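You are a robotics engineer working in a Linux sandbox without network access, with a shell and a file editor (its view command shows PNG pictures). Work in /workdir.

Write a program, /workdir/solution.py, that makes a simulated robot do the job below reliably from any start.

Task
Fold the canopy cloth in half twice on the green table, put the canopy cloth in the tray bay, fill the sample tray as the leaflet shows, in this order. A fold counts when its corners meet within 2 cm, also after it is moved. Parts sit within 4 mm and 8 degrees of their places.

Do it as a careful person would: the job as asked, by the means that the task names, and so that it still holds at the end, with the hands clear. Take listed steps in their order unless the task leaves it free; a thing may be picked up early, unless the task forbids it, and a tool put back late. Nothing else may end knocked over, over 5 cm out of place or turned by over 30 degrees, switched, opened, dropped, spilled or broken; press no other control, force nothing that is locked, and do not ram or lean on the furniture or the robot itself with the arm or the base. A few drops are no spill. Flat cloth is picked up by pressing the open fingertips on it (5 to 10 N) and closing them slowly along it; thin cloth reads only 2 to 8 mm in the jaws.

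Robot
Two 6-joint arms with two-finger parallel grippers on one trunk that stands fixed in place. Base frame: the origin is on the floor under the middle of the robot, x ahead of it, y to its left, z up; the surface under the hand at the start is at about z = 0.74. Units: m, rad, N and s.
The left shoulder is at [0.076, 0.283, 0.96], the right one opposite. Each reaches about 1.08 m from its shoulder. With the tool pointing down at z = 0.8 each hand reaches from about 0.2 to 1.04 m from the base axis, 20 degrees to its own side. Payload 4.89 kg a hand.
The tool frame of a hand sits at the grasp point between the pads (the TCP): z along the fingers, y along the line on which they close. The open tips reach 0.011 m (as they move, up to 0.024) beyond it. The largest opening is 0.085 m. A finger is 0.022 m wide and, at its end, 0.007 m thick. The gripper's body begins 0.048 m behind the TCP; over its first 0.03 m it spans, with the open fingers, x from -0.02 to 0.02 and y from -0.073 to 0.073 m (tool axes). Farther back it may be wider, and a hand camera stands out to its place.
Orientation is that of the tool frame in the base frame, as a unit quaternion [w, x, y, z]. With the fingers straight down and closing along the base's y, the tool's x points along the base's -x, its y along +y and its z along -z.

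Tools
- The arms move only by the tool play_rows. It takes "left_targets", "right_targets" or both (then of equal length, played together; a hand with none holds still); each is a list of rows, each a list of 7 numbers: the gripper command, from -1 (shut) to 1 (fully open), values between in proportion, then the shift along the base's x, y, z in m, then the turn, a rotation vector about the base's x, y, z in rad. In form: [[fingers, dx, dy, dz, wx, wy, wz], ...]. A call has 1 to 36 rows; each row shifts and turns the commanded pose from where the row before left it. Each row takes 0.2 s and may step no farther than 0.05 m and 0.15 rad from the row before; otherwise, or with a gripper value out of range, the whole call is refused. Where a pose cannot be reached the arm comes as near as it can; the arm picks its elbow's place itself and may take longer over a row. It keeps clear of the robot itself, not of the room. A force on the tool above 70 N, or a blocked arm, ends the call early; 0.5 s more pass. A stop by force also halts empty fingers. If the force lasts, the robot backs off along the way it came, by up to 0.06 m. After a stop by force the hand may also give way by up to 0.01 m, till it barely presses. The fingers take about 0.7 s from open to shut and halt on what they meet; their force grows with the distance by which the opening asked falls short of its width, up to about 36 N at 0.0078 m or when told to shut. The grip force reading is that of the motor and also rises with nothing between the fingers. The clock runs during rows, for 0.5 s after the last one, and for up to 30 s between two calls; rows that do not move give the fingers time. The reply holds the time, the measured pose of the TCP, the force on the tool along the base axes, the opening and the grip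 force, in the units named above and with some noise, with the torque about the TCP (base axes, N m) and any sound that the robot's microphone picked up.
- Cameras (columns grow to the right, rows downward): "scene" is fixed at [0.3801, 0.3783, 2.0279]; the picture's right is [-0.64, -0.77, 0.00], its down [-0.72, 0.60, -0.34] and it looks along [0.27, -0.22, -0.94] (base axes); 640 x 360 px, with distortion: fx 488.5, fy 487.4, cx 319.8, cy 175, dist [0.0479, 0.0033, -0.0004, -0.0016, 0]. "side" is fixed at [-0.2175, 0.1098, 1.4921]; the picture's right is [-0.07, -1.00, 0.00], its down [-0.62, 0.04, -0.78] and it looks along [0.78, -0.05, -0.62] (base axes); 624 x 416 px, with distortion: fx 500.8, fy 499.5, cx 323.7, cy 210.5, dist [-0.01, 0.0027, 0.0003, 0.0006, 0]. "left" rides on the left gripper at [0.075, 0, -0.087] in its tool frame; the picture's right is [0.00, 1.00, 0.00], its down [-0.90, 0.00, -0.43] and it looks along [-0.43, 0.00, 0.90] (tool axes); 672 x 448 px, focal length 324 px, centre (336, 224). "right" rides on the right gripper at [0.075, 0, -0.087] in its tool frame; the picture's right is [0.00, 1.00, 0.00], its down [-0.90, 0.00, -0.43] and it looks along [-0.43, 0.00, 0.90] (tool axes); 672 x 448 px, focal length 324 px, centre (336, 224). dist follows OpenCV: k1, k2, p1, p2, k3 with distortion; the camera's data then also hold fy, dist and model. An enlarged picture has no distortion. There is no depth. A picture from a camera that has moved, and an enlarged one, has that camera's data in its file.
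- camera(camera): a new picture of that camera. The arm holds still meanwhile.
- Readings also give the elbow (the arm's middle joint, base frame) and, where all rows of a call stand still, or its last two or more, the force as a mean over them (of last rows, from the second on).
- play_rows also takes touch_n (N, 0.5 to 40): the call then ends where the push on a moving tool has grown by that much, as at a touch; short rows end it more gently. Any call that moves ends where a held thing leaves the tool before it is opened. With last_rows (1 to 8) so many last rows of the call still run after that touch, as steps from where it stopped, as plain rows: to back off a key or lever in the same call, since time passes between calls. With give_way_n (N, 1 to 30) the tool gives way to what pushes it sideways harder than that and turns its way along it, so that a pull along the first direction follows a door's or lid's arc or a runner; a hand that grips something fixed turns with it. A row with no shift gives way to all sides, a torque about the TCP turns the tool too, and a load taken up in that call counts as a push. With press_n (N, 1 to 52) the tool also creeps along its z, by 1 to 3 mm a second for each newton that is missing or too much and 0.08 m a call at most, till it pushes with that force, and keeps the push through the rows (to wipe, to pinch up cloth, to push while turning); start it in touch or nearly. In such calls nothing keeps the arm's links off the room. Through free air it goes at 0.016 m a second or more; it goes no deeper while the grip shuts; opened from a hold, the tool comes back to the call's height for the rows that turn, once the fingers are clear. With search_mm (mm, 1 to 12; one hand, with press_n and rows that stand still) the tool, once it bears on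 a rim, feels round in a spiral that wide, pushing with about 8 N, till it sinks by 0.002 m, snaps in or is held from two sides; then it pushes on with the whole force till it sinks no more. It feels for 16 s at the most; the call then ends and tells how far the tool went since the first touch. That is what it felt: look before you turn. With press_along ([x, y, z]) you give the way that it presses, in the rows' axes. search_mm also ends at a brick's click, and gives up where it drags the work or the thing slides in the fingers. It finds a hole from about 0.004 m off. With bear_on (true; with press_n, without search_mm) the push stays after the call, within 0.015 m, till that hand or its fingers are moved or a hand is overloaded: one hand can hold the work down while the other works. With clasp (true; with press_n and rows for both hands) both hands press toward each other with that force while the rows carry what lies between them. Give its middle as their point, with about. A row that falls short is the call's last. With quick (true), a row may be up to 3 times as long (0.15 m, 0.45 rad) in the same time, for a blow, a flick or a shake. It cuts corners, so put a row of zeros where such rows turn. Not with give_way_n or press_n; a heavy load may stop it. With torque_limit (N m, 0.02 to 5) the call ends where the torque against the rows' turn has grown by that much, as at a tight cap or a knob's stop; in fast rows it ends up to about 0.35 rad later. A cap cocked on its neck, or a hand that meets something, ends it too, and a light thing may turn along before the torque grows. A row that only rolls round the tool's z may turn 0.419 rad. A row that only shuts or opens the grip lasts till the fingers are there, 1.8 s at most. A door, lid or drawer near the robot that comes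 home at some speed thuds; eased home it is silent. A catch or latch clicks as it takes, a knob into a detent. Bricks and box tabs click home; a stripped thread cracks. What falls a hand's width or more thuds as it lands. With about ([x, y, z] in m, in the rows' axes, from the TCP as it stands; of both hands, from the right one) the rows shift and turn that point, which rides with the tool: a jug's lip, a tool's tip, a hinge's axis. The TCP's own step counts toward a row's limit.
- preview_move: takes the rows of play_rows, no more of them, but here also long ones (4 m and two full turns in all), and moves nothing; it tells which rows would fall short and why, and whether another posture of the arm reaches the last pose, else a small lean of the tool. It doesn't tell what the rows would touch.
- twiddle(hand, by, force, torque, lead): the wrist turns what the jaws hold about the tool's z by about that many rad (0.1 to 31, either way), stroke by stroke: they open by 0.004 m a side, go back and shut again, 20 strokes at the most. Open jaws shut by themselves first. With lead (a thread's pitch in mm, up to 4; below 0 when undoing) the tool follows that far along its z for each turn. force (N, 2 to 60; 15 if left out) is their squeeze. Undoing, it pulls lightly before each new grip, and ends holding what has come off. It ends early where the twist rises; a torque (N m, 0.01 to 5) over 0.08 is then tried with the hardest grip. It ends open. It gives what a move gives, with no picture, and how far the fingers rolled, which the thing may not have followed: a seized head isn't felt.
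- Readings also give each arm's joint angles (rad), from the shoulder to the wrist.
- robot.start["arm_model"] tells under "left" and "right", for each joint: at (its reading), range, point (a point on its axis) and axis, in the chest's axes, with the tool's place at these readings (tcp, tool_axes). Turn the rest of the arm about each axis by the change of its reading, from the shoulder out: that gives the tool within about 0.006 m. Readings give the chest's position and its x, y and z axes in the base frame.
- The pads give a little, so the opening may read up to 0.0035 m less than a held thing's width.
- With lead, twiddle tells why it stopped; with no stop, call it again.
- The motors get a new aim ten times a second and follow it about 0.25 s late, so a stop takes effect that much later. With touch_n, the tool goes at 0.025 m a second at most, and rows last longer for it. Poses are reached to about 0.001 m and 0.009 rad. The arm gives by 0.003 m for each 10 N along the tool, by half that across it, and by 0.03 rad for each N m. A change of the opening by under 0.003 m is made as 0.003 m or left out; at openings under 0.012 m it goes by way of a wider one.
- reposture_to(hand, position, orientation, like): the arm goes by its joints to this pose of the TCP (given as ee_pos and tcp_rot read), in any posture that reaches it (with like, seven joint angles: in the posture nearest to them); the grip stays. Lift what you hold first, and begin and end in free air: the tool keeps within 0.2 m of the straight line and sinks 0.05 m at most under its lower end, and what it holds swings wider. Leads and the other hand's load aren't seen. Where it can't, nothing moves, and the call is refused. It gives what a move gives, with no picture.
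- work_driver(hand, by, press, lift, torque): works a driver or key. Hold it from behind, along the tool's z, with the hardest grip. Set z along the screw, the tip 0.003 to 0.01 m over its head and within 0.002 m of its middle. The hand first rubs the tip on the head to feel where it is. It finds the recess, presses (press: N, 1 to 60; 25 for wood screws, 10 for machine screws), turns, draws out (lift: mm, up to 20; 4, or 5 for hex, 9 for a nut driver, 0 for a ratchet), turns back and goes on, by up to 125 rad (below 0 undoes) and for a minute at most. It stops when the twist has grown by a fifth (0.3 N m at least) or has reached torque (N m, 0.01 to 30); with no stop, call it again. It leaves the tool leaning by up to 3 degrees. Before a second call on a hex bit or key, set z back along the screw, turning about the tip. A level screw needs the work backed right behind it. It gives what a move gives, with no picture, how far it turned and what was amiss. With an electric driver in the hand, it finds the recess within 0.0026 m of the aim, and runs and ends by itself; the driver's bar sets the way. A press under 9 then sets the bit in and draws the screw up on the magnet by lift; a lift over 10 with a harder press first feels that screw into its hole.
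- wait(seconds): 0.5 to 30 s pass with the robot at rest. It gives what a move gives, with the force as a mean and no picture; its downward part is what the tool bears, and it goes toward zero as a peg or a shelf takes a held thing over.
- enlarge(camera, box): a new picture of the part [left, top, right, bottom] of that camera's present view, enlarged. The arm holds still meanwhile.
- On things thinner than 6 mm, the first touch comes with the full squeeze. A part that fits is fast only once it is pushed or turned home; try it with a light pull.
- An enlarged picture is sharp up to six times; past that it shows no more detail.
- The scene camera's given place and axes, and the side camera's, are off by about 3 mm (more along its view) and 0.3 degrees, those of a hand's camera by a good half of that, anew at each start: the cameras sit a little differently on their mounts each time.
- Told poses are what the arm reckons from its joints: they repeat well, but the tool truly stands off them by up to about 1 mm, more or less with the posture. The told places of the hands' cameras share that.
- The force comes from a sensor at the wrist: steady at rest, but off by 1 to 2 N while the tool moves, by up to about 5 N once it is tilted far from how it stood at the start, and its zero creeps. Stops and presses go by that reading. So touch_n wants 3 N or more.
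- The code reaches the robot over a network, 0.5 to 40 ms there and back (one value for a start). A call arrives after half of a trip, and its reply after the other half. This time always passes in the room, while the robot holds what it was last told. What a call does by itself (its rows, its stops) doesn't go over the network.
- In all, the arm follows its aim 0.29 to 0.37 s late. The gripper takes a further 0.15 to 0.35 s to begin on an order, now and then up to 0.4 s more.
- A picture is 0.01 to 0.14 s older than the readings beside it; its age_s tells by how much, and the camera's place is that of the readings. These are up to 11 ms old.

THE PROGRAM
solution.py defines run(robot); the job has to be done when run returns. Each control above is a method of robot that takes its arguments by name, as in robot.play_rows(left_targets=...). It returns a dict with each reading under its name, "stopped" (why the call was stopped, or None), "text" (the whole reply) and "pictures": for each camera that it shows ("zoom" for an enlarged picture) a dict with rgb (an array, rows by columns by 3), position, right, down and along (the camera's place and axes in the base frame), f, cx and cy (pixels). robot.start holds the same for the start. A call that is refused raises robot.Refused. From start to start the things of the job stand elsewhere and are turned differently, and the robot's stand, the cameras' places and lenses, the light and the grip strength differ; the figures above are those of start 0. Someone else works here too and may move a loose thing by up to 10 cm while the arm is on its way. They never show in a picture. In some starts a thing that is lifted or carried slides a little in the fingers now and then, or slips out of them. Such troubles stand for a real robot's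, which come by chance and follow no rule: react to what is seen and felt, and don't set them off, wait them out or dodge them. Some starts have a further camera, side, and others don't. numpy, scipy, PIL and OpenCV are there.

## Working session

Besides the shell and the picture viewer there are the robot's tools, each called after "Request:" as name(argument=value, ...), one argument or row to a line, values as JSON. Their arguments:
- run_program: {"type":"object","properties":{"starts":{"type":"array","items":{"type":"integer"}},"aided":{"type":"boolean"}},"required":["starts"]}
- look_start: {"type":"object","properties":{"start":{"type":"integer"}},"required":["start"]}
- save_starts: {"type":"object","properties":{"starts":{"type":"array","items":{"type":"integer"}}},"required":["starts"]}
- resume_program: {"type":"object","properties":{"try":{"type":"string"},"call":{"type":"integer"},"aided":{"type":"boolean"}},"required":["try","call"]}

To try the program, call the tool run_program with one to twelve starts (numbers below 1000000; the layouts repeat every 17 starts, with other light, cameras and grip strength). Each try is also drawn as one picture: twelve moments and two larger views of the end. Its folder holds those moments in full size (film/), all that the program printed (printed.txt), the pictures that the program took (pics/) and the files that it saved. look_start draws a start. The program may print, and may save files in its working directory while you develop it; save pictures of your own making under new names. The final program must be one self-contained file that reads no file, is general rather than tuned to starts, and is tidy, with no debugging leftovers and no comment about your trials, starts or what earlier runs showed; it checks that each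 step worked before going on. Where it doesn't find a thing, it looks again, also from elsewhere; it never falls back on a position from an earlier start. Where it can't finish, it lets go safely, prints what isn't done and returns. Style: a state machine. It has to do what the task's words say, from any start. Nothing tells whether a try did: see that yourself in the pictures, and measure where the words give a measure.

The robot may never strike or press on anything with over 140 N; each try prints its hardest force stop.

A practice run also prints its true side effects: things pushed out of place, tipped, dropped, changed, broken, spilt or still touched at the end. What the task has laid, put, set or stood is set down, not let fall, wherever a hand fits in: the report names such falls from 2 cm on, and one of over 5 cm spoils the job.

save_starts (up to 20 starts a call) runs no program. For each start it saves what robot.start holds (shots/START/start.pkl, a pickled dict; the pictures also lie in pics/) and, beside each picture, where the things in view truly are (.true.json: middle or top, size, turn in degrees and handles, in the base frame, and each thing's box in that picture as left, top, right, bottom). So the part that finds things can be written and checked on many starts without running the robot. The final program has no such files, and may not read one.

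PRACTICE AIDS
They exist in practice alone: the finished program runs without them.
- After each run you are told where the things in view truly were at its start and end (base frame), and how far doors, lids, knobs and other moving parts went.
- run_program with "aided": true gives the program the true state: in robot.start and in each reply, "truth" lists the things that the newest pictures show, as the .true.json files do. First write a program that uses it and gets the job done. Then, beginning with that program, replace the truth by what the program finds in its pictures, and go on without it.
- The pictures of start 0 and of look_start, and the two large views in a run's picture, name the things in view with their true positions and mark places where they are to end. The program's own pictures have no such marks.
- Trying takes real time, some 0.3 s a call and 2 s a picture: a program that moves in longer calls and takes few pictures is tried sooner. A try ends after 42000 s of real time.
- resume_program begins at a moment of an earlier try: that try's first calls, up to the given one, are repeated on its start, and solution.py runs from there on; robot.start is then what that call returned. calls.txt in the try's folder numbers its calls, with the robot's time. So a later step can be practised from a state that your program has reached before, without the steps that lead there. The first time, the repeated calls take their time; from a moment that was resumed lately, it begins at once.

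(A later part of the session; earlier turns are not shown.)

Request:
run_program(
  starts=[942,943,944,945,946,947,948,949,950,951,952,953],
)

```text
start 942: the program ran to its end; ended at 1639 s after 911 calls; force stops 0; side effects: none; picture: runs/059_start942/film.png
truly, at the start (base frame, m): canopy cloth middle [0.867, 0.306, 0.755], its own corners [[0.902, 0.443, 0.752], [0.865, 0.335, 0.741], [0.891, 0.23, 0.741], [0.977, 0.305, 0.741]], 32% lying open; green table top [0.919, 0.156, 0.74], turned -135.0 degrees; tray bay top [0.742, 0.015, 0.745], turned -135.0 degrees; red sample handle middle [0.583, -0.14, 0.779], turned 33.0 degrees; black sample handle middle [0.636, -0.096, 0.779], turned -8.0 degrees; blue sample handle middle [0.667, -0.209, 0.779], turned 162.0 degrees; yellow sample handle middle [0.746, -0.257, 0.779], turned 125.0 degrees; black sample runner middle [0.532, -0.21, 0.762], turned 45.0 degrees; white sample runner middle [0.423, 0.084, 0.762], turned 35.0 degrees; brown sample knob middle [0.376, 0.043, 0.759], turned 165.0 degrees; pink sample knob middle [0.449, -0.109, 0.759], turned -178.0 degrees; brown sample ferrule middle [0.528, -0.104, 0.767], turned -115.0 degrees; gold sample ferrule middle [0.548, -0.023, 0.767], turned 74.0 degrees; silver sample finial middle [0.387, -0.033, 0.755], turned 16.0 degrees; teal sample finial middle [0.505, 0.055, 0.755], turned -88.0 degrees; sample tray middle [0.677, 0.08, 0.752], turned -135.0 degrees
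truly, at the end (base frame, m): canopy cloth middle [0.743, 0.017, 0.75], its own corners [[0.741, 0.105, 0.755], [0.746, 0.109, 0.754], [0.747, 0.111, 0.755], [0.728, 0.102, 0.749]], 25% lying open; green table top [0.919, 0.156, 0.74], turned -135.0 degrees; tray bay top [0.742, 0.014, 0.745], turned -135.0 degrees; red sample handle middle [0.715, 0.149, 0.784], turned 134.0 degrees; black sample handle middle [0.679, 0.114, 0.784], turned 134.0 degrees; blue sample handle middle [0.643, 0.077, 0.784], turned 136.0 degrees; yellow sample handle middle [0.608, 0.042, 0.784], turned 137.0 degrees; black sample runner middle [0.673, 0.19, 0.767], turned 92.0 degrees; white sample runner middle [0.566, 0.084, 0.767], turned -2.0 degrees; brown sample knob middle [0.638, 0.155, 0.764], turned 169.0 degrees; pink sample knob middle [0.603, 0.12, 0.764], turned -148.0 degrees; brown sample ferrule middle [0.631, 0.233, 0.772], turned -102.0 degrees; gold sample ferrule middle [0.524, 0.128, 0.772], turned -24.0 degrees; silver sample finial middle [0.595, 0.198, 0.76], turned 40.0 degrees; teal sample finial middle [0.559, 0.163, 0.76], turned -102.0 degrees; sample tray middle [0.677, 0.08, 0.752], turned -135.0 degrees
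0.32 P2 0.65 s 0.58 s 0.54 P2 0.84/45,3,18,25 s 0.71 s 0.66 P2 0.87/14,41,37,4 P1 0.30 s 0.30 P2 0.46 s 0.46 P2 0.86/3,51,11,31 s 0.59 s 0.64 P2 0.88/7,2,24,7 e0 0.89/2,2,25,6 e2 0.94/2,1,5,7 e3 0.94/2,1,5,7 o3 0.94/2,1,5,4 h3=7.0(0) h1=4.8(0) FLIP 0.60 miss 0.60 P2 0.94/11,6,5,27 e0 0.93/10,6,4,28 e3 0.94/10,5,4,29 r0 0.94/13,5,4,30 r3 0.94/14,5,3,28 b0 0.95/11,7,4,28 e1 0.94/11,5,3,27 b3 0.94/11,4,4,33 o0 0.94/11,3,4,32 o3 0.95/11,3,3,31 FLIP 0.61 P2 0.93/17,12,17,5 e0 0.94/5,2,8,7 e2 0.96/4,2,3,6 SQ-8 0.98/4,1,3,6 h3=9.0(0) h1=1.5(0) fold_once 0.49 B3.1,5.4 e 0.49 fold_again 0.26 pat_packet 0.26 B5.9 e 0.25 stow 0.25 pat_in_bay 0.26 B7.7 survey .pS|.pS|.pS|.pS|.pSE|.pSE|.pS|.pS|.pSEpAEpSE|.pSE|.pS|.pS| finish
All steps are done.

start 943: the program ran to its end; ended at 2043 s after 1046 calls; force stops 0; side effects: none; picture: runs/059_start943/film.png
truly, at the start (base frame, m): canopy cloth middle [0.855, 0.336, 0.754], its own corners [[0.868, 0.47, 0.755], [0.853, 0.372, 0.741], [0.878, 0.284, 0.741], [0.919, 0.327, 0.755]], 29% lying open; green table top [0.919, 0.156, 0.74], turned -135.0 degrees; tray bay top [0.742, 0.015, 0.745], turned -135.0 degrees; red sample handle middle [0.655, -0.324, 0.779], turned 114.0 degrees; black sample handle middle [0.508, -0.145, 0.779], turned -13.0 degrees; blue sample handle middle [0.468, -0.042, 0.779], turned 61.0 degrees; yellow sample handle middle [0.598, -0.061, 0.779], turned 39.0 degrees; black sample runner middle [0.548, 0.004, 0.762], turned -20.0 degrees; white sample runner middle [0.448, 0.106, 0.762], turned -155.0 degrees; brown sample knob middle [0.417, 0.032, 0.759], turned 147.0 degrees; pink sample knob middle [0.638, -0.147, 0.759], turned -177.0 degrees; brown sample ferrule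 middle [0.351, 0.026, 0.767], turned -139.0 degrees; gold sample ferrule middle [0.4, -0.088, 0.767], turned 138.0 degrees; silver sample finial middle [0.43, -0.128, 0.755], turned -17.0 degrees; teal sample finial middle [0.56, -0.109, 0.755], turned 6.0 degrees; leaflet middle [0.91, -0.154, 0.873], turned -132.0 degrees
truly, at the end (base frame, m): canopy cloth middle [0.746, 0.021, 0.75], its own corners [[0.751, 0.116, 0.749], [0.747, 0.114, 0.75], [0.738, 0.116, 0.749], [0.741, 0.111, 0.75]], 24% lying open; green table top [0.919, 0.156, 0.74], turned -135.0 degrees; tray bay top [0.742, 0.015, 0.745], turned -135.0 degrees; red sample handle middle [0.713, 0.15, 0.784], turned 134.0 degrees; black sample handle middle [0.679, 0.115, 0.784], turned 135.0 degrees; blue sample handle middle [0.642, 0.08, 0.784], turned 135.0 degrees; yellow sample handle middle [0.608, 0.043, 0.784], turned 135.0 degrees; black sample runner middle [0.674, 0.192, 0.767], turned 45.0 degrees; white sample runner middle [0.567, 0.085, 0.767], turned -178.0 degrees; brown sample knob middle [0.638, 0.157, 0.764], turned 153.0 degrees; pink sample knob middle [0.602, 0.121, 0.764], turned -138.0 degrees; brown sample ferrule middle [0.631, 0.235, 0.772], turned 79.0 degrees; gold sample ferrule middle [0.524, 0.129, 0.772], turned 34.0 degrees; silver sample finial middle [0.596, 0.199, 0.76], turned 22.0 degrees; teal sample finial middle [0.56, 0.163, 0.76], turned 20.0 degrees; sample tray middle [0.677, 0.081, 0.752], turned -135.0 degrees
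0.28 s 0.32 P2 0.60 s 0.52 s 0.54 P2 0.63 s 0.51 s 0.52 P1 0.34 s 0.35 P2 0.38 s 0.37 s 0.38 P1 0.31 s 0.32 P2 0.40 s 0.40 P2 0.46 miss 0.30 s 0.29 s 0.29 P1 0.29 s 0.34 P2 0.49 s 0.48 P2 0.92/14,11,7,12 e0 0.92/6,11,6,12 e1 0.93/6,8,6,7 e3 0.93/6,8,7,4 e2 0.97/7,8,5,3 o0 0.97/5,9,4,3 r1 0.96/5,9,4,3 o1 0.96/5,8,5,4 SQ-26 1.00/4,9,4,2 SQ-15 0.98/4,9,4,3 h3=6.8(0) h1=3.1(0) fold_once 0.51 B5.1,2.6 e 0.49 fold_again 0.26 pat_packet 0.26 B9.1 undo_fold P1 0.31 s 0.35 P2 0.44 s 0.39 P2 0.91/3,4,36,12 e2 0.95/3,5,30,13 c 0.93/4,4,31,14 e3 0.94/4,4,31,10 r2 0.97/4,4,28,9 r3 0.95/3,4,29,14 b2 0.94/4,4,30,14 b3 0.94/3,4,30,11 o2 0.95/4,4,29,11 o3 0.95/3,4,29,9 FLIP 0.61 P2 0.99/9,24,18,5 e0 0.98/5,24,10,5 e1 0.98/6,11,9,5 e2 0.99/5,13,4,5 r1 1.00/5,3,3,5 SQ10 1.00/7,3,3,5 o0 1.00/7,3,3,5 SQ6 1.00/7,3,3,5 SQ5 1.00/7,3,3,5 h3=5.1(0) fold_once 0.50 B1.5,5.4 e 0.50 fold_again 0.26 pat_packet 0.26 B4.5 e 0.26 stow 0.26 pat_in_bay 0.26 B8.8 survey .pS|.p!? survey EpS|.pS|.pS|.pSE|.pSE|.pS|.pS|.pSE|.pSE|.pS|.pS| finish
All steps are done.

start 944: the program ran to its end; ended at 2193 s after 1131 calls; force stops 0; side effects: none; picture: runs/059_start944/film.png
truly, at the start (base frame, m): canopy cloth middle [0.917, 0.247, 0.755], its own corners [[0.877, 0.364, 0.755], [0.899, 0.278, 0.741], [0.953, 0.126, 0.741], [1.012, 0.238, 0.741]], 29% lying open; green table top [0.919, 0.156, 0.74], turned -135.0 degrees; tray bay top [0.742, 0.015, 0.745], turned -135.0 degrees; red sample handle middle [0.675, -0.166, 0.779], turned -134.0 degrees; black sample handle middle [0.786, -0.304, 0.779], turned -126.0 degrees; blue sample handle middle [0.548, -0.143, 0.779], turned 45.0 degrees; yellow sample handle middle [0.682, -0.312, 0.779], turned 18.0 degrees;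 black sample runner middle [0.515, -0.036, 0.762], turned -27.0 degrees; white sample runner middle [0.473, -0.081, 0.762], turned -171.0 degrees; brown sample knob middle [0.417, -0.028, 0.759], turned 170.0 degrees; pink sample knob middle [0.48, 0.009, 0.759], turned -156.0 degrees; brown sample ferrule middle [0.4, 0.069, 0.767], turned -177.0 degrees; gold sample ferrule middle [0.569, -0.007, 0.767], turned -11.0 degrees; silver sample finial middle [0.603, -0.234, 0.755], turned -169.0 degrees; teal sample finial middle [0.566, -0.085, 0.755], turned -45.0 degrees; sample tray middle [0.677, 0.08, 0.752], turned -135.0 degrees
truly, at the end (base frame, m): canopy cloth middle [0.743, 0.023, 0.75], its own corners [[0.737, 0.113, 0.757], [0.735, 0.117, 0.748], [0.733, 0.115, 0.746], [0.744, 0.118, 0.754]], 26% lying open; green table top [0.919, 0.156, 0.74], turned -135.0 degrees; tray bay top [0.742, 0.015, 0.745], turned -135.0 degrees; red sample handle middle [0.713, 0.15, 0.784], turned 136.0 degrees; black sample handle middle [0.678, 0.114, 0.784], turned 135.0 degrees; blue sample handle middle [0.644, 0.079, 0.784], turned 134.0 degrees; yellow sample handle middle [0.608, 0.043, 0.784], turned 133.0 degrees; black sample runner middle [0.673, 0.191, 0.767], turned -45.0 degrees; white sample runner middle [0.566, 0.085, 0.767], turned -178.0 degrees; brown sample knob middle [0.637, 0.156, 0.764], turned -177.0 degrees; pink sample knob middle [0.602, 0.12, 0.764], turned -145.0 degrees; brown sample ferrule middle [0.63, 0.233, 0.772], turned 42.0 degrees; gold sample ferrule middle [0.523, 0.128, 0.772], turned -35.0 degrees; silver sample finial middle [0.595, 0.198, 0.76], turned -112.0 degrees; teal sample finial middle [0.559, 0.163, 0.76], turned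 -24.0 degrees; sample tray middle [0.677, 0.08, 0.752], turned -135.0 degrees
0.29 P2 0.79 s 0.71 P2 0.99/4,1,16,10 e2 1.00/4,2,3,10 e3 1.00/4,2,3,10 r3 1.00/4,2,3,10 b3 1.00/4,2,3,9 o3 1.00/4,2,3,9 h3=3.6(0) fold_once 0.52 B5.0,4.8 e 0.50 fold_again 0.26 pat_packet 0.27 B7.6 undo_fold P1 0.29 s 0.32 P2 0.52 s 0.48 s 0.49 P1 0.52 s 0.55 P2 0.59 s 0.56 P2 0.84 s 0.71 P2 0.97/11,4,5,2 e0 0.98/7,4,5,2 o0 0.98/8,4,4,2 h3=7.4(0) h1=4.9(0) FLIP 0.62 miss 0.61 P2 0.97/3,2,11,5 e2 0.99/4,2,4,5 h3=12.7(0) h1=2.8(0) fold_once 0.93/4,2,5,5 P2 0.98/3,1,13,4 e2 1.00/3,2,4,4 SQ-6 1.02/2,2,4,2 h3=14.4(0) h1=3.6(0) fold_once 0.52 B10.3,3.9 undo_fold P1 0.36 s 0.38 P2 0.81 s 0.65 P2 0.86/32,15,4,26 e0 0.88/28,15,4,27 e1 0.89/27,10,3,27 e3 0.89/34,11,4,31 r0 0.90/27,10,4,31 r1 0.90/26,8,3,28 r3 0.90/28,7,4,29 b0 0.89/30,7,4,28 b3 0.89/31,7,4,30 o0 0.90/27,8,5,30 o1 0.90/27,8,4,30 o3 0.90/27,8,4,25 FLIP 0.57 P2 0.92/25,2,13,27 e0 0.99/3,2,11,5 e2 0.99/3,2,8,4 o2 0.99/3,2,9,4 SQ9 1.00/2,2,9,5 SQ6 0.99/3,2,10,7 e3 0.99/3,1,9,7 o3 1.00/3,2,9,3 h3=9.2(0) h1=2.8(0) fold_once 0.51 B4.2,7.2 e 0.50 fold_again 0.27 pat_packet 0.26 B2.2 e 0.26 stow 0.26 pat_in_bay 0.27 B6.7 survey .pS|.pS|.pS|.pS|.pSE|.pSE|.pS|.pS|.pSE|.pSE|.pS|.pS| finish
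All steps are done.

start 945: the program ran to its end; ended at 2140 s after 1081 calls; force stops 0; side effects: none; picture: runs/059_start945/film.png
truly, at the start (base frame, m): canopy cloth middle [0.903, 0.193, 0.753], its own corners [[0.789, 0.271, 0.752], [0.871, 0.213, 0.741], [0.988, 0.176, 0.741], [1.012, 0.239, 0.741]], 32% lying open; green table top [0.94, 0.11, 0.74], turned -90.0 degrees; tray bay top [0.914, -0.115, 0.745], turned -90.0 degrees; red sample handle middle [0.819, -0.395, 0.779], turned 138.0 degrees; black sample handle middle [0.967, -0.445, 0.779], turned -94.0 degrees; blue sample handle middle [0.989, -0.307, 0.779], turned -140.0 degrees; yellow sample handle middle [1.104, -0.302, 0.779], turned 36.0 degrees; black sample runner middle [0.731, -0.279, 0.762], turned 95.0 degrees; white sample runner middle [0.615, -0.287, 0.762], turned 84.0 degrees; brown sample knob middle [0.692, -0.428, 0.759], turned -9.0 degrees; pink sample knob middle [0.906, -0.38, 0.759], turned 137.0 degrees; brown sample ferrule middle [0.907, -0.274, 0.767], turned 55.0 degrees; gold sample ferrule middle [0.759, -0.42, 0.767], turned -65.0 degrees; silver sample finial middle [0.702, -0.372, 0.755], turned -88.0 degrees; teal sample finial middle [0.638, -0.379, 0.755], turned -31.0 degrees
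truly, at the end (base frame, m): canopy cloth middle [0.912, -0.107, 0.749], its own corners [[0.838, -0.056, 0.753], [0.869, -0.074, 0.748], [0.844, -0.04, 0.751], [0.84, -0.047, 0.751]], 26% lying open; green table top [0.94, 0.11, 0.74], turned -90.0 degrees; tray bay top [0.913, -0.115, 0.745], turned -90.0 degrees; red sample handle middle [0.797, -0.04, 0.784], turned -180.0 degrees; black sample handle middle [0.798, -0.089, 0.784], turned 179.0 degrees; blue sample handle middle [0.797, -0.139, 0.784], turned -180.0 degrees; yellow sample handle middle [0.798, -0.19, 0.784], turned -179.0 degrees; black sample runner middle [0.739, -0.039, 0.767], turned 136.0 degrees; white sample runner middle [0.741, -0.19, 0.767], turned 134.0 degrees; brown sample knob middle [0.739, -0.091, 0.764], turned 10.0 degrees; pink sample knob middle [0.74, -0.14, 0.764], turned 145.0 degrees; brown sample ferrule middle [0.68, -0.039, 0.772], turned 20.0 degrees; gold sample ferrule middle [0.68, -0.189, 0.772], turned -80.0 degrees; silver sample finial middle [0.679, -0.09, 0.76], turned -68.0 degrees; teal sample finial middle [0.679, -0.14, 0.76], turned -11.0 degrees
0.31 s 0.37 P2 0.77 s 0.56 P2 0.68 s 0.53 s 0.65 P2 0.44 P2 0.35 P2 0.40 s 0.39 s 0.39 P2 0.59 s 0.55 P2 0.83 s 0.60 s 0.60 P2 0.56 s 0.50 P2 0.91/33,4,6,16 e0 0.88/43,5,6,19 s 0.63 s 0.65 miss 0.65 P2 0.43 s 0.42 s 0.41 P2 0.86/9,3,22,7 e0 0.88/4,3,21,7 e2 0.88/4,4,13,7 e3 0.92/5,4,14,6 r2 0.90/4,3,13,6 b2 0.90/5,3,13,6 o2 0.90/5,4,13,6 FLIP 0.61 P2 0.99/6,10,4,2 e1 0.96/6,13,5,3 r1 0.95/6,13,5,3 b1 0.93/7,9,5,3 c 0.91/6,9,4,3 o1 0.91/6,9,4,3 P2 0.99/6,9,3,2 e1 0.97/6,12,4,3 r1 0.95/6,12,4,2 b1 0.93/7,11,4,3 c 0.91/6,9,3,2 o1 0.91/6,11,4,2 FLIP 0.65 P2 0.98/2,2,14,3 e2 0.98/3,3,13,3 r2 0.98/3,2,13,3 b2 0.98/3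,3,13,3 o2 0.98/3,2,12,2 FLIP 0.63 P2 0.99/3,12,4,3 e1 0.96/3,12,4,3 r1 0.96/3,13,4,4 b1 0.96/3,8,5,3 o1 0.96/4,7,5,3 SQ-27 1.01/3,6,3,3 c 0.94/3,8,4,3 SQ-26 1.01/3,7,4,3 SQ-13 0.99/4,6,4,3 h3=6.8(0) fold_once 0.51 B5.7,2.6 e 0.51 fold_again 0.27 pat_packet 0.27 B5.3 e 0.26 stow 0.27 pat_in_bay 0.27 B7.2 survey .pS|.pS|.pS|.pA.pS|.pSE|.pSE|.pS|.pS|.pSE|.pSE|.pS|.pS| finish
All steps are done.

start 946: the program ran to its end; ended at 2013 s after 1071 calls; force stops 0; side effects: none; picture: runs/059_start946/film.png
truly, at the start (base frame, m): canopy cloth middle [0.814, 0.281, 0.756], its own corners [[0.702, 0.324, 0.755], [0.779, 0.284, 0.741], [0.927, 0.243, 0.741], [0.862, 0.366, 0.741]], 29% lying open; green table top [0.94, 0.16, 0.74], turned -90.0 degrees; tray bay top [0.914, -0.065, 0.745], turned -90.0 degrees; red sample handle middle [0.827, -0.284, 0.779], turned -22.0 degrees; black sample handle middle [0.847, -0.395, 0.779], turned -105.0 degrees; blue sample handle middle [1.041, -0.316, 0.779], turned 147.0 degrees; yellow sample handle middle [0.737, -0.295, 0.779], turned 110.0 degrees; black sample runner middle [0.651, -0.222, 0.762], turned -122.0 degrees; white sample runner middle [0.69, -0.394, 0.762], turned -132.0 degrees; brown sample knob middle [0.743, -0.212, 0.759], turned 147.0 degrees; pink sample knob middle [0.763, -0.361, 0.759], turned 59.0 degrees; brown sample ferrule middle [1.084, -0.157, 0.767], turned 42.0 degrees; gold sample ferrule middle [0.89, -0.323, 0.767], turned 150.0 degrees; silver sample finial middle [0.972, -0.262, 0.755], turned 139.0 degrees; teal sample finial middle [0.947, -0.322, 0.755], turned -58.0 degrees; sample tray middle [0.822, -0.065, 0.752], turned -90.0 degrees
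truly, at the end (base frame, m): canopy cloth middle [0.915, -0.061, 0.749], its own corners [[0.85, 0.006, 0.75], [0.848, 0.002, 0.75], [0.845, 0.002, 0.747], [0.846, 0.001, 0.75]], 25% lying open; green table top [0.94, 0.16, 0.74], turned -90.0 degrees; tray bay top [0.914, -0.065, 0.745], turned -90.0 degrees; red sample handle middle [0.8, 0.009, 0.784], turned 179.0 degrees; black sample handle middle [0.8, -0.04, 0.784], turned 180.0 degrees; blue sample handle middle [0.798, -0.091, 0.784], turned 179.0 degrees; yellow sample handle middle [0.799, -0.141, 0.784], turned 179.0 degrees; black sample runner middle [0.74, 0.01, 0.767], turned -88.0 degrees; white sample runner middle [0.74, -0.14, 0.767], turned -87.0 degrees; brown sample knob middle [0.741, -0.042, 0.764], turned 163.0 degrees; pink sample knob middle [0.741, -0.09, 0.764], turned 80.0 degrees; brown sample ferrule middle [0.681, 0.009, 0.772], turned 110.0 degrees; gold sample ferrule middle [0.68, -0.14, 0.772], turned 127.0 degrees; silver sample finial middle [0.68, -0.04, 0.76], turned 140.0 degrees; teal sample finial middle [0.679, -0.09, 0.76], turned -35.0 degrees
0.28 s 0.33 P2 0.70 s 0.58 P2 0.90/30,13,5,12 e0 0.90/26,13,5,13 e1 0.91/26,5,5,13 e3 0.92/32,5,5,10 r0 0.92/26,4,4,12 r3 0.92/29,5,5,12 b0 0.92/25,5,5,11 b3 0.93/30,5,4,11 o0 0.94/29,5,5,11 o3 0.93/30,5,4,11 FLIP 0.63 P2 1.00/12,3,3,16 e0 0.99/12,3,3,16 e3 0.99/13,3,3,16 r0 1.00/12,3,3,16 r3 0.99/12,3,3,17 b0 0.99/8,3,3,16 b3 0.99/7,3,3,17 o0 0.99/7,3,3,17 o3 1.00/5,3,3,16 FLIP 0.61 P2 1.00/13,2,8,10 e0 1.00/6,1,8,10 e2 1.00/6,1,10,11 e3 1.00/6,1,9,7 r2 1.00/6,2,9,7 o2 1.00/6,2,9,7 o3 1.00/7,1,9,7 o0 1.01/6,1,9,7 SQ-8 1.01/5,1,8,7 h3=2.1(0) fold_once 0.51 B6.4,5.4 e 0.51 e 0.51 e 0.50 fold_again 0.27 pat_packet 0.27 B8.2 undo_fold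 P1 0.28 s 0.29 P2 0.48 s 0.46 P2 0.92/7,6,5,20 e0 0.96/6,6,5,16 e3 0.97/6,6,5,12 r3 0.96/6,7,6,12 e1 0.96/7,4,6,12 b3 0.96/7,3,6,13 o0 0.96/4,3,6,12 o3 0.97/5,4,5,12 FLIP 0.62 P2 0.99/13,4,3,6 e0 0.99/13,4,4,7 e3 0.99/12,4,4,5 r0 0.99/13,4,4,6 b0 0.98/8,5,3,5 c 0.95/9,5,4,5 o0 0.95/6,4,4,4 SQ11 1.00/8,3,3,4 SQ5 1.01/7,3,3,4 h3=2.4(0) fold_once 0.51 B4.4,3.6 e 0.49 fold_again 0.26 pat_packet 0.26 B5.6 e 0.26 stow 0.27 pat_in_bay 0.27 B6.0 survey .pS|.pS|.pA.pS|.pS|.pSE|.pSE|.pS|.pS|.? survey EpA.pSE|.pSE|.pA.pS|.pS| finish
All steps are done.

start 947: the program ran to its end; ended at 954 s after 524 calls; force stops 0; side effects: none; picture: runs/059_start947/film.png
truly, at the start (base frame, m): canopy cloth middle [0.837, 0.172, 0.753], its own corners [[0.78, 0.297, 0.753], [0.806, 0.197, 0.741], [0.887, 0.073, 0.741], [0.869, 0.187, 0.765]], 31% lying open; green table top [0.94, 0.06, 0.74], turned -90.0 degrees; tray bay top [0.914, -0.165, 0.745], turned -90.0 degrees; red sample handle middle [0.79, -0.483, 0.779], turned -53.0 degrees; black sample handle middle [0.905, -0.315, 0.779], turned -157.0 degrees; blue sample handle middle [1.102, -0.349, 0.779], turned -49.0 degrees; yellow sample handle middle [0.97, -0.39, 0.779], turned 118.0 degrees; black sample runner middle [0.792, -0.375, 0.762], turned -39.0 degrees; white sample runner middle [0.615, -0.352, 0.762], turned 117.0 degrees; brown sample knob middle [0.929, -0.466, 0.759], turned -140.0 degrees; pink sample knob middle [0.881, -0.391, 0.759], turned 56.0 degrees; brown sample ferrule middle [0.694, -0.347, 0.767], turned 80.0 degrees; gold sample ferrule middle [0.675, -0.397, 0.767], turned -44.0 degrees; silver sample finial middle [0.851, -0.504, 0.755], turned 174.0 degrees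; teal sample finial middle [0.695, -0.439, 0.755], turned 96.0 degrees; sample tray middle [0.822, -0.165, 0.752], turned -90.0 degrees
truly, at the end (base frame, m): canopy cloth middle [0.91, -0.162, 0.749], its own corners [[0.842, -0.101, 0.758], [0.846, -0.095, 0.746], [0.845, -0.097, 0.746], [0.842, -0.093, 0.749]], 26% lying open; green table top [0.94, 0.06, 0.74], turned -90.0 degrees; tray bay top [0.914, -0.165, 0.745], turned -90.0 degrees; red sample handle middle [0.799, -0.09, 0.784], turned -179.0 degrees; black sample handle middle [0.799, -0.141, 0.784], turned -179.0 degrees; blue sample handle middle [0.799, -0.189, 0.784], turned 178.0 degrees; yellow sample handle middle [0.798, -0.241, 0.784], turned 180.0 degrees; black sample runner middle [0.739, -0.089, 0.767], turned -46.0 degrees; white sample runner middle [0.741, -0.241, 0.767], turned 136.0 degrees; brown sample knob middle [0.74, -0.14, 0.764], turned -113.0 degrees; pink sample knob middle [0.741, -0.191, 0.764], turned 70.0 degrees; brown sample ferrule middle [0.68, -0.09, 0.772], turned 56.0 degrees; gold sample ferrule middle [0.68, -0.239, 0.772], turned -62.0 degrees; silver sample finial middle [0.68, -0.14, 0.76], turned -158.0 degrees; teal sample finial middle [0.68, -0.191, 0.76], turned 124.0 degrees
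0.31 s 0.34 P2 0.47 s 0.45 P2 0.73 s 0.62 s 0.61 P2 0.46 s 0.47 P2 0.95/2,4,3,9 e3 0.96/2,4,3,7 o3 0.96/2,4,3,8 SQ-7 0.99/1,4,3,8 h3=4.0(0) fold_once 0.51 B7.7,7.2 e 0.50 fold_again 0.26 pat_packet 0.26 B6.4 e 0.27 stow 0.27 B3.1 survey .pS|.pS|.pA.pS|.pS|.pSE|.pSE|.pS|.pS|.pSE|.pSE|.pS|.pS| finish
All steps are done.

start 948: the program ran to its end; ended at 1107 s after 626 calls; force stops 0; side effects: none; picture: runs/059_start948/film.png
truly, at the start (base frame, m): canopy cloth middle [0.786, 0.164, 0.755], its own corners [[0.693, 0.245, 0.75], [0.749, 0.183, 0.741], [0.86, 0.074, 0.741], [0.874, 0.229, 0.741]], 30% lying open; green table top [0.94, 0.11, 0.74], turned -90.0 degrees; tray bay top [0.914, -0.115, 0.745], turned -90.0 degrees; red sample handle middle [1.101, -0.281, 0.779], turned 7.0 degrees; black sample handle middle [0.761, -0.377, 0.779], turned -84.0 degrees; blue sample handle middle [0.839, -0.285, 0.779], turned -156.0 degrees; yellow sample handle middle [0.946, -0.316, 0.779], turned 156.0 degrees; black sample runner middle [0.92, -0.417, 0.762], turned 129.0 degrees; white sample runner middle [0.64, -0.269, 0.762], turned 38.0 degrees; brown sample knob middle [0.647, -0.419, 0.759], turned 22.0 degrees; pink sample knob middle [1.03, -0.317, 0.759], turned 139.0 degrees; brown sample ferrule middle [0.866, -0.45, 0.767], turned -27.0 degrees; gold sample ferrule middle [0.767, -0.455, 0.767], turned 173.0 degrees; silver sample finial middle [0.703, -0.287, 0.755], turned 145.0 degrees; teal sample finial middle [0.847, -0.367, 0.755], turned 15.0 degrees; sample tray middle [0.822, -0.115, 0.752], turned -90.0 degrees
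truly, at the end (base frame, m): canopy cloth middle [0.912, -0.11, 0.749], its own corners [[0.838, -0.06, 0.752], [0.846, -0.039, 0.753], [0.851, -0.037, 0.753], [0.839, -0.052, 0.746]], 26% lying open; green table top [0.94, 0.11, 0.74], turned -90.0 degrees; tray bay top [0.914, -0.115, 0.745], turned -90.0 degrees; red sample handle middle [0.799, -0.041, 0.784], turned 180.0 degrees; black sample handle middle [0.798, -0.09, 0.784], turned -180.0 degrees; blue sample handle middle [0.798, -0.14, 0.784], turned -180.0 degrees; yellow sample handle middle [0.798, -0.19, 0.784], turned -180.0 degrees; black sample runner middle [0.739, -0.04, 0.767], turned 179.0 degrees; white sample runner middle [0.741, -0.19, 0.767], turned 97.0 degrees; brown sample knob middle [0.741, -0.092, 0.764], turned 51.0 degrees; pink sample knob middle [0.739, -0.14, 0.764], turned 117.0 degrees; brown sample ferrule middle [0.68, -0.041, 0.772], turned -51.0 degrees; gold sample ferrule middle [0.68, -0.19, 0.772], turned 163.0 degrees; silver sample finial middle [0.679, -0.09, 0.76], turned 158.0 degrees; teal sample finial middle [0.68, -0.141, 0.76], turned 33.0 degrees
0.30 s 0.42 s 0.47 P2 0.65 s 0.61 P2 0.83 s 0.71 P2 0.98/10,16,2,4 e0 0.98/13,16,1,4 e1 0.98/13,11,2,4 r0 0.98/11,11,2,5 r1 0.99/11,7,2,4 b0 0.99/11,7,2,4 o0 0.99/11,7,2,4 o1 0.99/10,7,2,4 c 0.98/11,7,2,4 FLIP 0.63 P2 1.00/3,3,4,8 e3 1.00/3,3,4,8 o3 1.00/2,3,5,6 SQ-12 1.00/1,3,3,4 h3=9.1(0) h1=2.1(0) fold_once 0.51 B3.9,2.1 e 0.50 fold_again 0.27 pat_packet 0.27 B6.5 e 0.27 stow 0.28 pat_in_bay 0.28 B8.4 survey .pA.pS|.p!? survey EpS|.pS|.pS|.pSE|.pSE|.pS|.pS|.pSE|.pSE|.pS|.pS| finish
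All steps are done.

start 949: the program ran to its end; ended at 1332 s after 780 calls; force stops 0; side effects: none; picture: runs/059_start949/film.png
truly, at the start (base frame, m): canopy cloth middle [0.855, 0.323, 0.757], its own corners [[0.837, 0.448, 0.749], [0.862, 0.363, 0.741], [0.87, 0.272, 0.74], [0.867, 0.35, 0.76]], 27% lying open; green table top [0.919, 0.156, 0.74], turned -135.0 degrees; tray bay top [0.742, 0.015, 0.745], turned -135.0 degrees; red sample handle middle [0.693, -0.318, 0.779], turned -78.0 degrees; black sample handle middle [0.533, -0.115, 0.779], turned 53.0 degrees; blue sample handle middle [0.562, -0.016, 0.779], turned 55.0 degrees; yellow sample handle middle [0.758, -0.183, 0.779], turned -113.0 degrees; black sample runner middle [0.356, -0.057, 0.762], turned -93.0 degrees; white sample runner middle [0.473, 0.028, 0.762], turned -132.0 degrees; brown sample knob middle [0.565, -0.179, 0.759], turned 141.0 degrees; pink sample knob middle [0.453, -0.035, 0.759], turned 64.0 degrees; brown sample ferrule middle [0.75, -0.262, 0.767], turned 175.0 degrees; gold sample ferrule middle [0.354, 0.02, 0.767], turned -73.0 degrees; silver sample finial middle [0.663, -0.162, 0.755], turned -125.0 degrees; teal sample finial middle [0.427, 0.073, 0.755], turned -88.0 degrees; sample tray middle [0.677, 0.08, 0.752], turned -135.0 degrees
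truly, at the end (base frame, m): canopy cloth middle [0.745, 0.019, 0.748], its own corners [[0.741, 0.115, 0.746], [0.742, 0.115, 0.75], [0.744, 0.116, 0.749], [0.752, 0.114, 0.751]], 26% lying open; green table top [0.919, 0.156, 0.74], turned -135.0 degrees; tray bay top [0.743, 0.017, 0.745], turned -135.0 degrees; red sample handle middle [0.716, 0.152, 0.784], turned 136.0 degrees; black sample handle middle [0.681, 0.116, 0.784], turned 135.0 degrees; blue sample handle middle [0.645, 0.081, 0.784], turned 134.0 degrees; yellow sample handle middle [0.608, 0.046, 0.784], turned 136.0 degrees; black sample runner middle [0.675, 0.193, 0.767], turned 33.0 degrees; white sample runner middle [0.569, 0.088, 0.767], turned -136.0 degrees; brown sample knob middle [0.637, 0.158, 0.764], turned -173.0 degrees; pink sample knob middle [0.604, 0.124, 0.764], turned 95.0 degrees; brown sample ferrule middle [0.632, 0.236, 0.772], turned 76.0 degrees; gold sample ferrule middle [0.525, 0.131, 0.772], turned 149.0 degrees; silver sample finial middle [0.597, 0.2, 0.76], turned -78.0 degrees; teal sample finial middle [0.561, 0.165, 0.76], turned -93.0 degrees; sample tray middle [0.679, 0.082, 0.752], turned -135.0 degrees
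0.26 s 0.29 s 0.31 P2 0.33 s 0.31 s 0.31 P2 0.45 P2 0.88/1,0,2,4 s 0.65 P2 1.01/2,7,5,3 e1 1.01/2,2,4,3 h3=1.8(0) fold_once 0.52 B2.0,1.7 e 0.50 fold_again 0.27 pat_packet 0.27 B4.9 e 0.26 stow 0.28 pat_in_bay 0.28 B5.2 survey .pS|.pS|.pS|.pS|.p!? survey Ep!? survey EpAEpAEpSE|EpSE|.pS!? survey E|.pS|.pSE|.pSA.? survey Ep!? survey EpAEpSE|.pS|.pS| finish
All steps are done.

start 950: the program ran to its end; ended at 787 s after 476 calls; force stops 0; side effects: none; picture: runs/059_start950/film.png
truly, at the start (base frame, m): canopy cloth middle [0.837, 0.354, 0.76], its own corners [[0.84, 0.465, 0.755], [0.86, 0.366, 0.741], [0.891, 0.291, 0.744], [0.873, 0.397, 0.771]], 17% lying open; green table top [0.919, 0.156, 0.74], turned -135.0 degrees; tray bay top [0.742, 0.015, 0.745], turned -135.0 degrees; red sample handle middle [0.562, -0.26, 0.779], turned -8.0 degrees; black sample handle middle [0.729, -0.251, 0.779], turned 138.0 degrees; blue sample handle middle [0.509, -0.033, 0.779], turned 98.0 degrees; yellow sample handle middle [0.821, -0.337, 0.779], turned -158.0 degrees; black sample runner middle [0.402, -0.025, 0.762], turned -162.0 degrees; white sample runner middle [0.469, 0.029, 0.762], turned 113.0 degrees; brown sample knob middle [0.42, 0.082, 0.759], turned 86.0 degrees; pink sample knob middle [0.696, -0.186, 0.759], turned 170.0 degrees; brown sample ferrule middle [0.562, -0.128, 0.767], turned 15.0 degrees; gold sample ferrule middle [0.428, -0.067, 0.767], turned -150.0 degrees; silver sample finial middle [0.371, -0.068, 0.755], turned 48.0 degrees; teal sample finial middle [0.636, -0.136, 0.755], turned 127.0 degrees; sample tray middle [0.677, 0.08, 0.752], turned -135.0 degrees
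truly, at the end (base frame, m): canopy cloth middle [0.746, 0.019, 0.749], its own corners [[0.754, 0.112, 0.746], [0.743, 0.113, 0.749], [0.741, 0.113, 0.747], [0.738, 0.114, 0.75]], 26% lying open; green table top [0.919, 0.156, 0.74], turned -135.0 degrees; tray bay top [0.742, 0.015, 0.745], turned -135.0 degrees; red sample handle middle [0.714, 0.149, 0.784], turned 135.0 degrees; black sample handle middle [0.678, 0.113, 0.784], turned 137.0 degrees; blue sample handle middle [0.642, 0.078, 0.784], turned 135.0 degrees; yellow sample handle middle [0.608, 0.044, 0.784], turned 136.0 degrees; black sample runner middle [0.671, 0.191, 0.767], turned 177.0 degrees; white sample runner middle [0.566, 0.084, 0.767], turned 89.0 degrees; brown sample knob middle [0.637, 0.156, 0.764], turned 89.0 degrees; pink sample knob middle [0.602, 0.121, 0.764], turned -147.0 degrees; brown sample ferrule middle [0.63, 0.233, 0.772], turned -101.0 degrees; gold sample ferrule middle [0.524, 0.127, 0.772], turned 120.0 degrees; silver sample finial middle [0.594, 0.198, 0.76], turned 79.0 degrees; teal sample finial middle [0.559, 0.162, 0.76], turned 149.0 degrees; sample tray middle [0.677, 0.08, 0.752], turned -135.0 degrees
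0.17 P2 0.35 s 0.36 P2 0.94/3,7,9,4 c 0.94/3,4,10,4 e2 0.94/3,4,13,5 r2 0.95/4,4,11,4 b2 0.96/4,4,7,4 o2 0.96/4,4,5,4 SQ14 0.99/3,3,5,3 h3=6.6(0) h1=1.9(0) fold_once 0.51 B2.4,3.0 e 0.50 fold_again 0.26 pat_packet 0.26 B5.7 e 0.26 stow 0.28 pat_in_bay 0.28 B7.9 survey .pS|.pS|.pS|.pS|.pSE|.pSE|.pS|.pS|.pSE|.pSE|.pS|.pS| finish
All steps are done.

start 951: the program ran to its end; ended at 2721 s after 1359 calls; force stops 0; side effects: none; picture: runs/059_start951/film.png
truly, at the start (base frame, m): canopy cloth middle [0.856, 0.357, 0.768], its own corners [[0.902, 0.456, 0.741], [0.872, 0.356, 0.741], [0.859, 0.284, 0.758], [0.848, 0.375, 0.768]], 18% lying open; green table top [0.919, 0.156, 0.74], turned -135.0 degrees; tray bay top [0.742, 0.015, 0.745], turned -135.0 degrees; red sample handle middle [0.714, -0.298, 0.779], turned -30.0 degrees; black sample handle middle [0.761, -0.237, 0.779], turned -44.0 degrees; blue sample handle middle [0.596, -0.11, 0.779], turned 130.0 degrees; yellow sample handle middle [0.494, -0.04, 0.779], turned 11.0 degrees; black sample runner middle [0.446, -0.111, 0.762], turned 22.0 degrees; white sample runner middle [0.437, 0.074, 0.762], turned 102.0 degrees; brown sample knob middle [0.382, -0.059, 0.759], turned -112.0 degrees; pink sample knob middle [0.678, -0.223, 0.759], turned -121.0 degrees; brown sample ferrule middle [0.529, 0.011, 0.767], turned 102.0 degrees; gold sample ferrule middle [0.491, -0.136, 0.767], turned -121.0 degrees; silver sample finial middle [0.661, -0.154, 0.755], turned 119.0 degrees; teal sample finial middle [0.548, -0.22, 0.755], turned -91.0 degrees; sample tray middle [0.677, 0.08, 0.752], turned -135.0 degrees
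truly, at the end (base frame, m): canopy cloth middle [0.745, 0.018, 0.75], its own corners [[0.732, 0.111, 0.755], [0.743, 0.095, 0.75], [0.74, 0.11, 0.746], [0.743, 0.115, 0.754]], 25% lying open; green table top [0.919, 0.156, 0.74], turned -135.0 degrees; tray bay top [0.742, 0.015, 0.745], turned -135.0 degrees; red sample handle middle [0.715, 0.149, 0.784], turned 135.0 degrees; black sample handle middle [0.679, 0.114, 0.784], turned 135.0 degrees; blue sample handle middle [0.644, 0.078, 0.784], turned 135.0 degrees; yellow sample handle middle [0.608, 0.043, 0.784], turned 134.0 degrees; black sample runner middle [0.672, 0.191, 0.767], turned 47.0 degrees; white sample runner middle [0.566, 0.083, 0.767], turned 89.0 degrees; brown sample knob middle [0.638, 0.155, 0.764], turned -98.0 degrees; pink sample knob middle [0.603, 0.121, 0.764], turned -81.0 degrees; brown sample ferrule middle [0.629, 0.233, 0.772], turned -30.0 degrees; gold sample ferrule middle [0.524, 0.127, 0.772], turned 149.0 degrees; silver sample finial middle [0.594, 0.198, 0.76], turned 164.0 degrees; teal sample finial middle [0.56, 0.162, 0.76], turned -64.0 degrees; sample tray middle [0.677, 0.08, 0.752], turned -135.0 degrees
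0.17 s 0.21 s 0.23 P1 0.27 s 0.29 P2 0.32 s 0.32 P2 0.33 s 0.33 P1 0.35 s 0.36 P2 0.66 s 0.65 P2 0.65 s 0.55 s 0.54 P2 0.86/3,29,15,3 e1 0.86/3,28,15,3 e2 0.91/2,28,9,6 r1 0.96/2,25,9,3 r2 0.94/2,26,10,3 b1 0.93/3,26,11,4 b2 0.93/2,26,10,7 c 0.93/2,26,8,7 e3 0.94/2,26,9,4 o1 0.94/2,25,9,4 o2 0.94/2,25,12,5 FLIP 0.60 P2 0.92/3,8,31,2 c 0.93/3,7,31,2 e1 0.93/3,7,31,2 e2 0.96/3,6,18,2 r2 0.99/3,7,12,1 b2 0.99/3,7,9,1 o1 0.99/2,7,10,1 o2 0.99/3,7,10,1 SQ-19 1.00/2,8,9,1 h3=8.2(0) h1=4.4(0) fold_once 0.51 B10.4,2.1 undo_fold miss 0.30 s 0.31 P2 0.29 s 0.32 P2 0.47 s 0.37 s 0.42 P1 0.44 s 0.43 s 0.46 P2 0.57 s 0.56 P2 0.92/4,16,36,3 e1 0.92/4,13,36,4 e2 0.95/3,13,19,4 r1 0.97/4,11,13,3 r2 0.97/3,11,6,3 b1 0.97/3,11,6,4 o1 0.97/3,11,6,4 FLIP 0.93/3,11,10,4 b2 0.94/3,11,7,4 o2 0.95/3,12,6,4 FLIP 0.62 P2 0.98/4,7,9,3 e1 0.98/4,8,9,4 e2 0.99/4,6,4,3 c 0.95/4,8,5,3 o1 0.96/4,8,5,3 SQ-11 1.00/3,7,5,4 SQ-5 1.00/3,8,4,4 h3=3.8(0) fold_once 0.51 B3.1,4.0 e 0.50 fold_again 0.27 pat_packet 0.28 undo_fold P1 0.40 s 0.40 s 0.41 P2 0.31 s 0.32 P2 0.40 s 0.44 P1 0.31 s 0.34 P2 0.49 P1 0.35 s 0.36 P2 0.43 s 0.46 P2 0.95/11,17,7,3 e0 0.97/7,17,5,3 e1 0.97/7,15,5,3 r1 0.99/6,12,4,2 b1 0.98/6,12,4,3 o1 0.98/6,11,4,3 h3=7.2(0) fold_once 0.51 B3.1,5.8 e 0.49 fold_again 0.26 pat_packet 0.26 B4.0 e 0.26 stow 0.27 pat_in_bay 0.27 B6.0 survey .pS|.pS|.pS|.pS|.pSE|.pSE|.pS|.pS|.pSE|.pSE|.pS|.pS| finish
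All steps are done.

start 952: the program ran to its end; ended at 931 s after 544 calls; force stops 0; side effects: none; picture: runs/059_start952/film.png
truly, at the start (base frame, m): canopy cloth middle [0.931, 0.224, 0.753], its own corners [[0.91, 0.359, 0.752], [0.917, 0.258, 0.741], [0.978, 0.168, 0.741], [1.018, 0.222, 0.75]], 32% lying open; green table top [0.919, 0.156, 0.74], turned -135.0 degrees; tray bay top [0.742, 0.015, 0.745], turned -135.0 degrees; red sample handle middle [0.691, -0.185, 0.779], turned -102.0 degrees; black sample handle middle [0.507, -0.157, 0.779], turned 111.0 degrees; blue sample handle middle [0.427, -0.041, 0.779], turned 53.0 degrees; yellow sample handle middle [0.56, -0.097, 0.779], turned -43.0 degrees; black sample runner middle [0.375, 0.048, 0.762], turned 74.0 degrees; white sample runner middle [0.483, 0.016, 0.762], turned 166.0 degrees; brown sample knob middle [0.313, -0.018, 0.759], turned 105.0 degrees; pink sample knob middle [0.65, -0.121, 0.759], turned -32.0 degrees; brown sample ferrule middle [0.441, 0.044, 0.767], turned 25.0 degrees; gold sample ferrule middle [0.764, -0.296, 0.767], turned -16.0 degrees; silver sample finial middle [0.507, -0.034, 0.755], turned 59.0 degrees; teal sample finial middle [0.649, -0.273, 0.755], turned 65.0 degrees; sample tray middle [0.677, 0.08, 0.752], turned -135.0 degrees
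truly, at the end (base frame, m): canopy cloth middle [0.746, 0.018, 0.748], its own corners [[0.731, 0.11, 0.753], [0.741, 0.113, 0.755], [0.741, 0.113, 0.746], [0.743, 0.111, 0.759]], 26% lying open; green table top [0.919, 0.156, 0.74], turned -135.0 degrees; tray bay top [0.742, 0.015, 0.745], turned -135.0 degrees; red sample handle middle [0.714, 0.151, 0.784], turned 135.0 degrees; black sample handle middle [0.679, 0.115, 0.784], turned 136.0 degrees; blue sample handle middle [0.642, 0.079, 0.784], turned 135.0 degrees; yellow sample handle middle [0.609, 0.044, 0.784], turned 135.0 degrees; black sample runner middle [0.673, 0.191, 0.767], turned 43.0 degrees; white sample runner middle [0.567, 0.085, 0.767], turned -177.0 degrees; brown sample knob middle [0.638, 0.156, 0.764], turned 109.0 degrees; pink sample knob middle [0.601, 0.12, 0.764], turned -3.0 degrees; brown sample ferrule middle [0.63, 0.235, 0.772], turned -109.0 degrees; gold sample ferrule middle [0.524, 0.129, 0.772], turned -79.0 degrees; silver sample finial middle [0.594, 0.199, 0.76], turned 103.0 degrees; teal sample finial middle [0.56, 0.164, 0.76], turned 103.0 degrees; sample tray middle [0.677, 0.08, 0.752], turned -135.0 degrees
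0.32 s 0.36 P2 0.77 s 0.62 P2 0.55 s 0.53 P2 0.69 s 0.68 s 0.62 P2 0.98/10,7,5,1 e0 0.99/6,6,2,1 h3=8.4(0) h1=15.8(0) FLIP 0.91/7,7,3,2 e1 0.93/8,4,3,3 o0 0.94/6,5,4,3 SQ-5 0.95/6,5,2,2 h3=4.6(0) fold_once 0.50 B3.8,3.0 e 0.49 fold_again 0.26 pat_packet 0.26 B5.3 e 0.25 stow 0.27 pat_in_bay 0.27 B6.3 survey .pS|.pS|.pS|.pS|.pSE|.pSE|.pS|.pS|.pSE|.pSE|.pS|.pS| finish
All steps are done.

start 953: the program ran to its end; ended at 1853 s after 929 calls; force stops 0; side effects: none; picture: runs/059_start953/film.png
truly, at the start (base frame, m): canopy cloth middle [0.894, 0.279, 0.75], its own corners [[0.94, 0.423, 0.741], [0.911, 0.308, 0.741], [0.862, 0.171, 0.741], [0.956, 0.26, 0.741]], 37% lying open; green table top [0.919, 0.156, 0.74], turned -135.0 degrees; tray bay top [0.742, 0.015, 0.745], turned -135.0 degrees; red sample handle middle [0.708, -0.326, 0.779], turned 13.0 degrees; black sample handle middle [0.495, -0.184, 0.779], turned 140.0 degrees; blue sample handle middle [0.667, -0.123, 0.779], turned 35.0 degrees; yellow sample handle middle [0.576, -0.25, 0.779], turned 110.0 degrees; black sample runner middle [0.432, 0.114, 0.762], turned 174.0 degrees; white sample runner middle [0.371, -0.073, 0.762], turned -55.0 degrees; brown sample knob middle [0.557, -0.134, 0.759], turned -137.0 degrees; pink sample knob middle [0.467, 0.048, 0.759], turned -140.0 degrees; brown sample ferrule middle [0.621, -0.095, 0.767], turned -1.0 degrees; gold sample ferrule middle [0.402, 0.034, 0.767], turned 88.0 degrees; silver sample finial middle [0.547, 0.011, 0.755], turned 144.0 degrees; teal sample finial middle [0.522, -0.085, 0.755], turned -75.0 degrees; sample tray middle [0.677, 0.08, 0.752], turned -135.0 degrees
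truly, at the end (base frame, m): canopy cloth middle [0.747, 0.018, 0.75], its own corners [[0.743, 0.109, 0.755], [0.739, 0.113, 0.746], [0.738, 0.112, 0.747], [0.741, 0.109, 0.754]], 25% lying open; green table top [0.919, 0.156, 0.74], turned -135.0 degrees; tray bay top [0.742, 0.015, 0.745], turned -135.0 degrees; red sample handle middle [0.713, 0.149, 0.784], turned 136.0 degrees; black sample handle middle [0.678, 0.113, 0.784], turned 135.0 degrees; blue sample handle middle [0.642, 0.079, 0.784], turned 134.0 degrees; yellow sample handle middle [0.607, 0.042, 0.784], turned 136.0 degrees; black sample runner middle [0.672, 0.191, 0.767], turned -177.0 degrees; white sample runner middle [0.566, 0.084, 0.767], turned -46.0 degrees; brown sample knob middle [0.637, 0.156, 0.764], turned -118.0 degrees; pink sample knob middle [0.602, 0.12, 0.764], turned -129.0 degrees; brown sample ferrule middle [0.63, 0.234, 0.772], turned -118.0 degrees; gold sample ferrule middle [0.523, 0.128, 0.772], turned -21.0 degrees; silver sample finial middle [0.593, 0.198, 0.76], turned -139.0 degrees; teal sample finial middle [0.559, 0.163, 0.76], turned -57.0 degrees; sample tray middle [0.677, 0.08, 0.752], turned -135.0 degrees
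0.37 P2 0.70 s 0.62 P2 0.82 s 0.69 P2 0.97/5,1,7,5 e2 0.99/4,1,2,4 h3=11.8(0) h1=2.8(0) fold_once 0.51 B4.3,3.6 e 0.50 fold_again 0.26 pat_packet 0.27 B7.2 undo_fold P1 0.27 s 0.28 P2 0.27 P2 0.72 s 0.60 P1 0.31 s 0.32 P2 0.46 s 0.46 s 0.47 P2 0.37 s 0.38 s 0.39 P1 0.40 s 0.41 P2 0.72 s 0.57 P2 0.58 s 0.50 s 0.50 P2 0.54 s 0.54 s 0.56 P2 0.98/2,20,5,3 e1 0.98/2,3,4,3 h3=10.6(0) h1=5.4(0) FLIP 0.63 P2 0.99/6,2,6,4 SQ-14 1.00/4,2,4,4 h3=3.1(0) fold_once 0.52 B4.4,3.2 e 0.50 fold_again 0.26 pat_packet 0.26 B3.1 e 0.25 stow 0.26 pat_in_bay 0.26 B4.0 survey .pS|.pS|.pS|.pS|.pSE|.pSE|.pS|.pS|.pSE|.pSE|.p!? survey EpAEpAEpS|.pS| finish
All steps are done.
```

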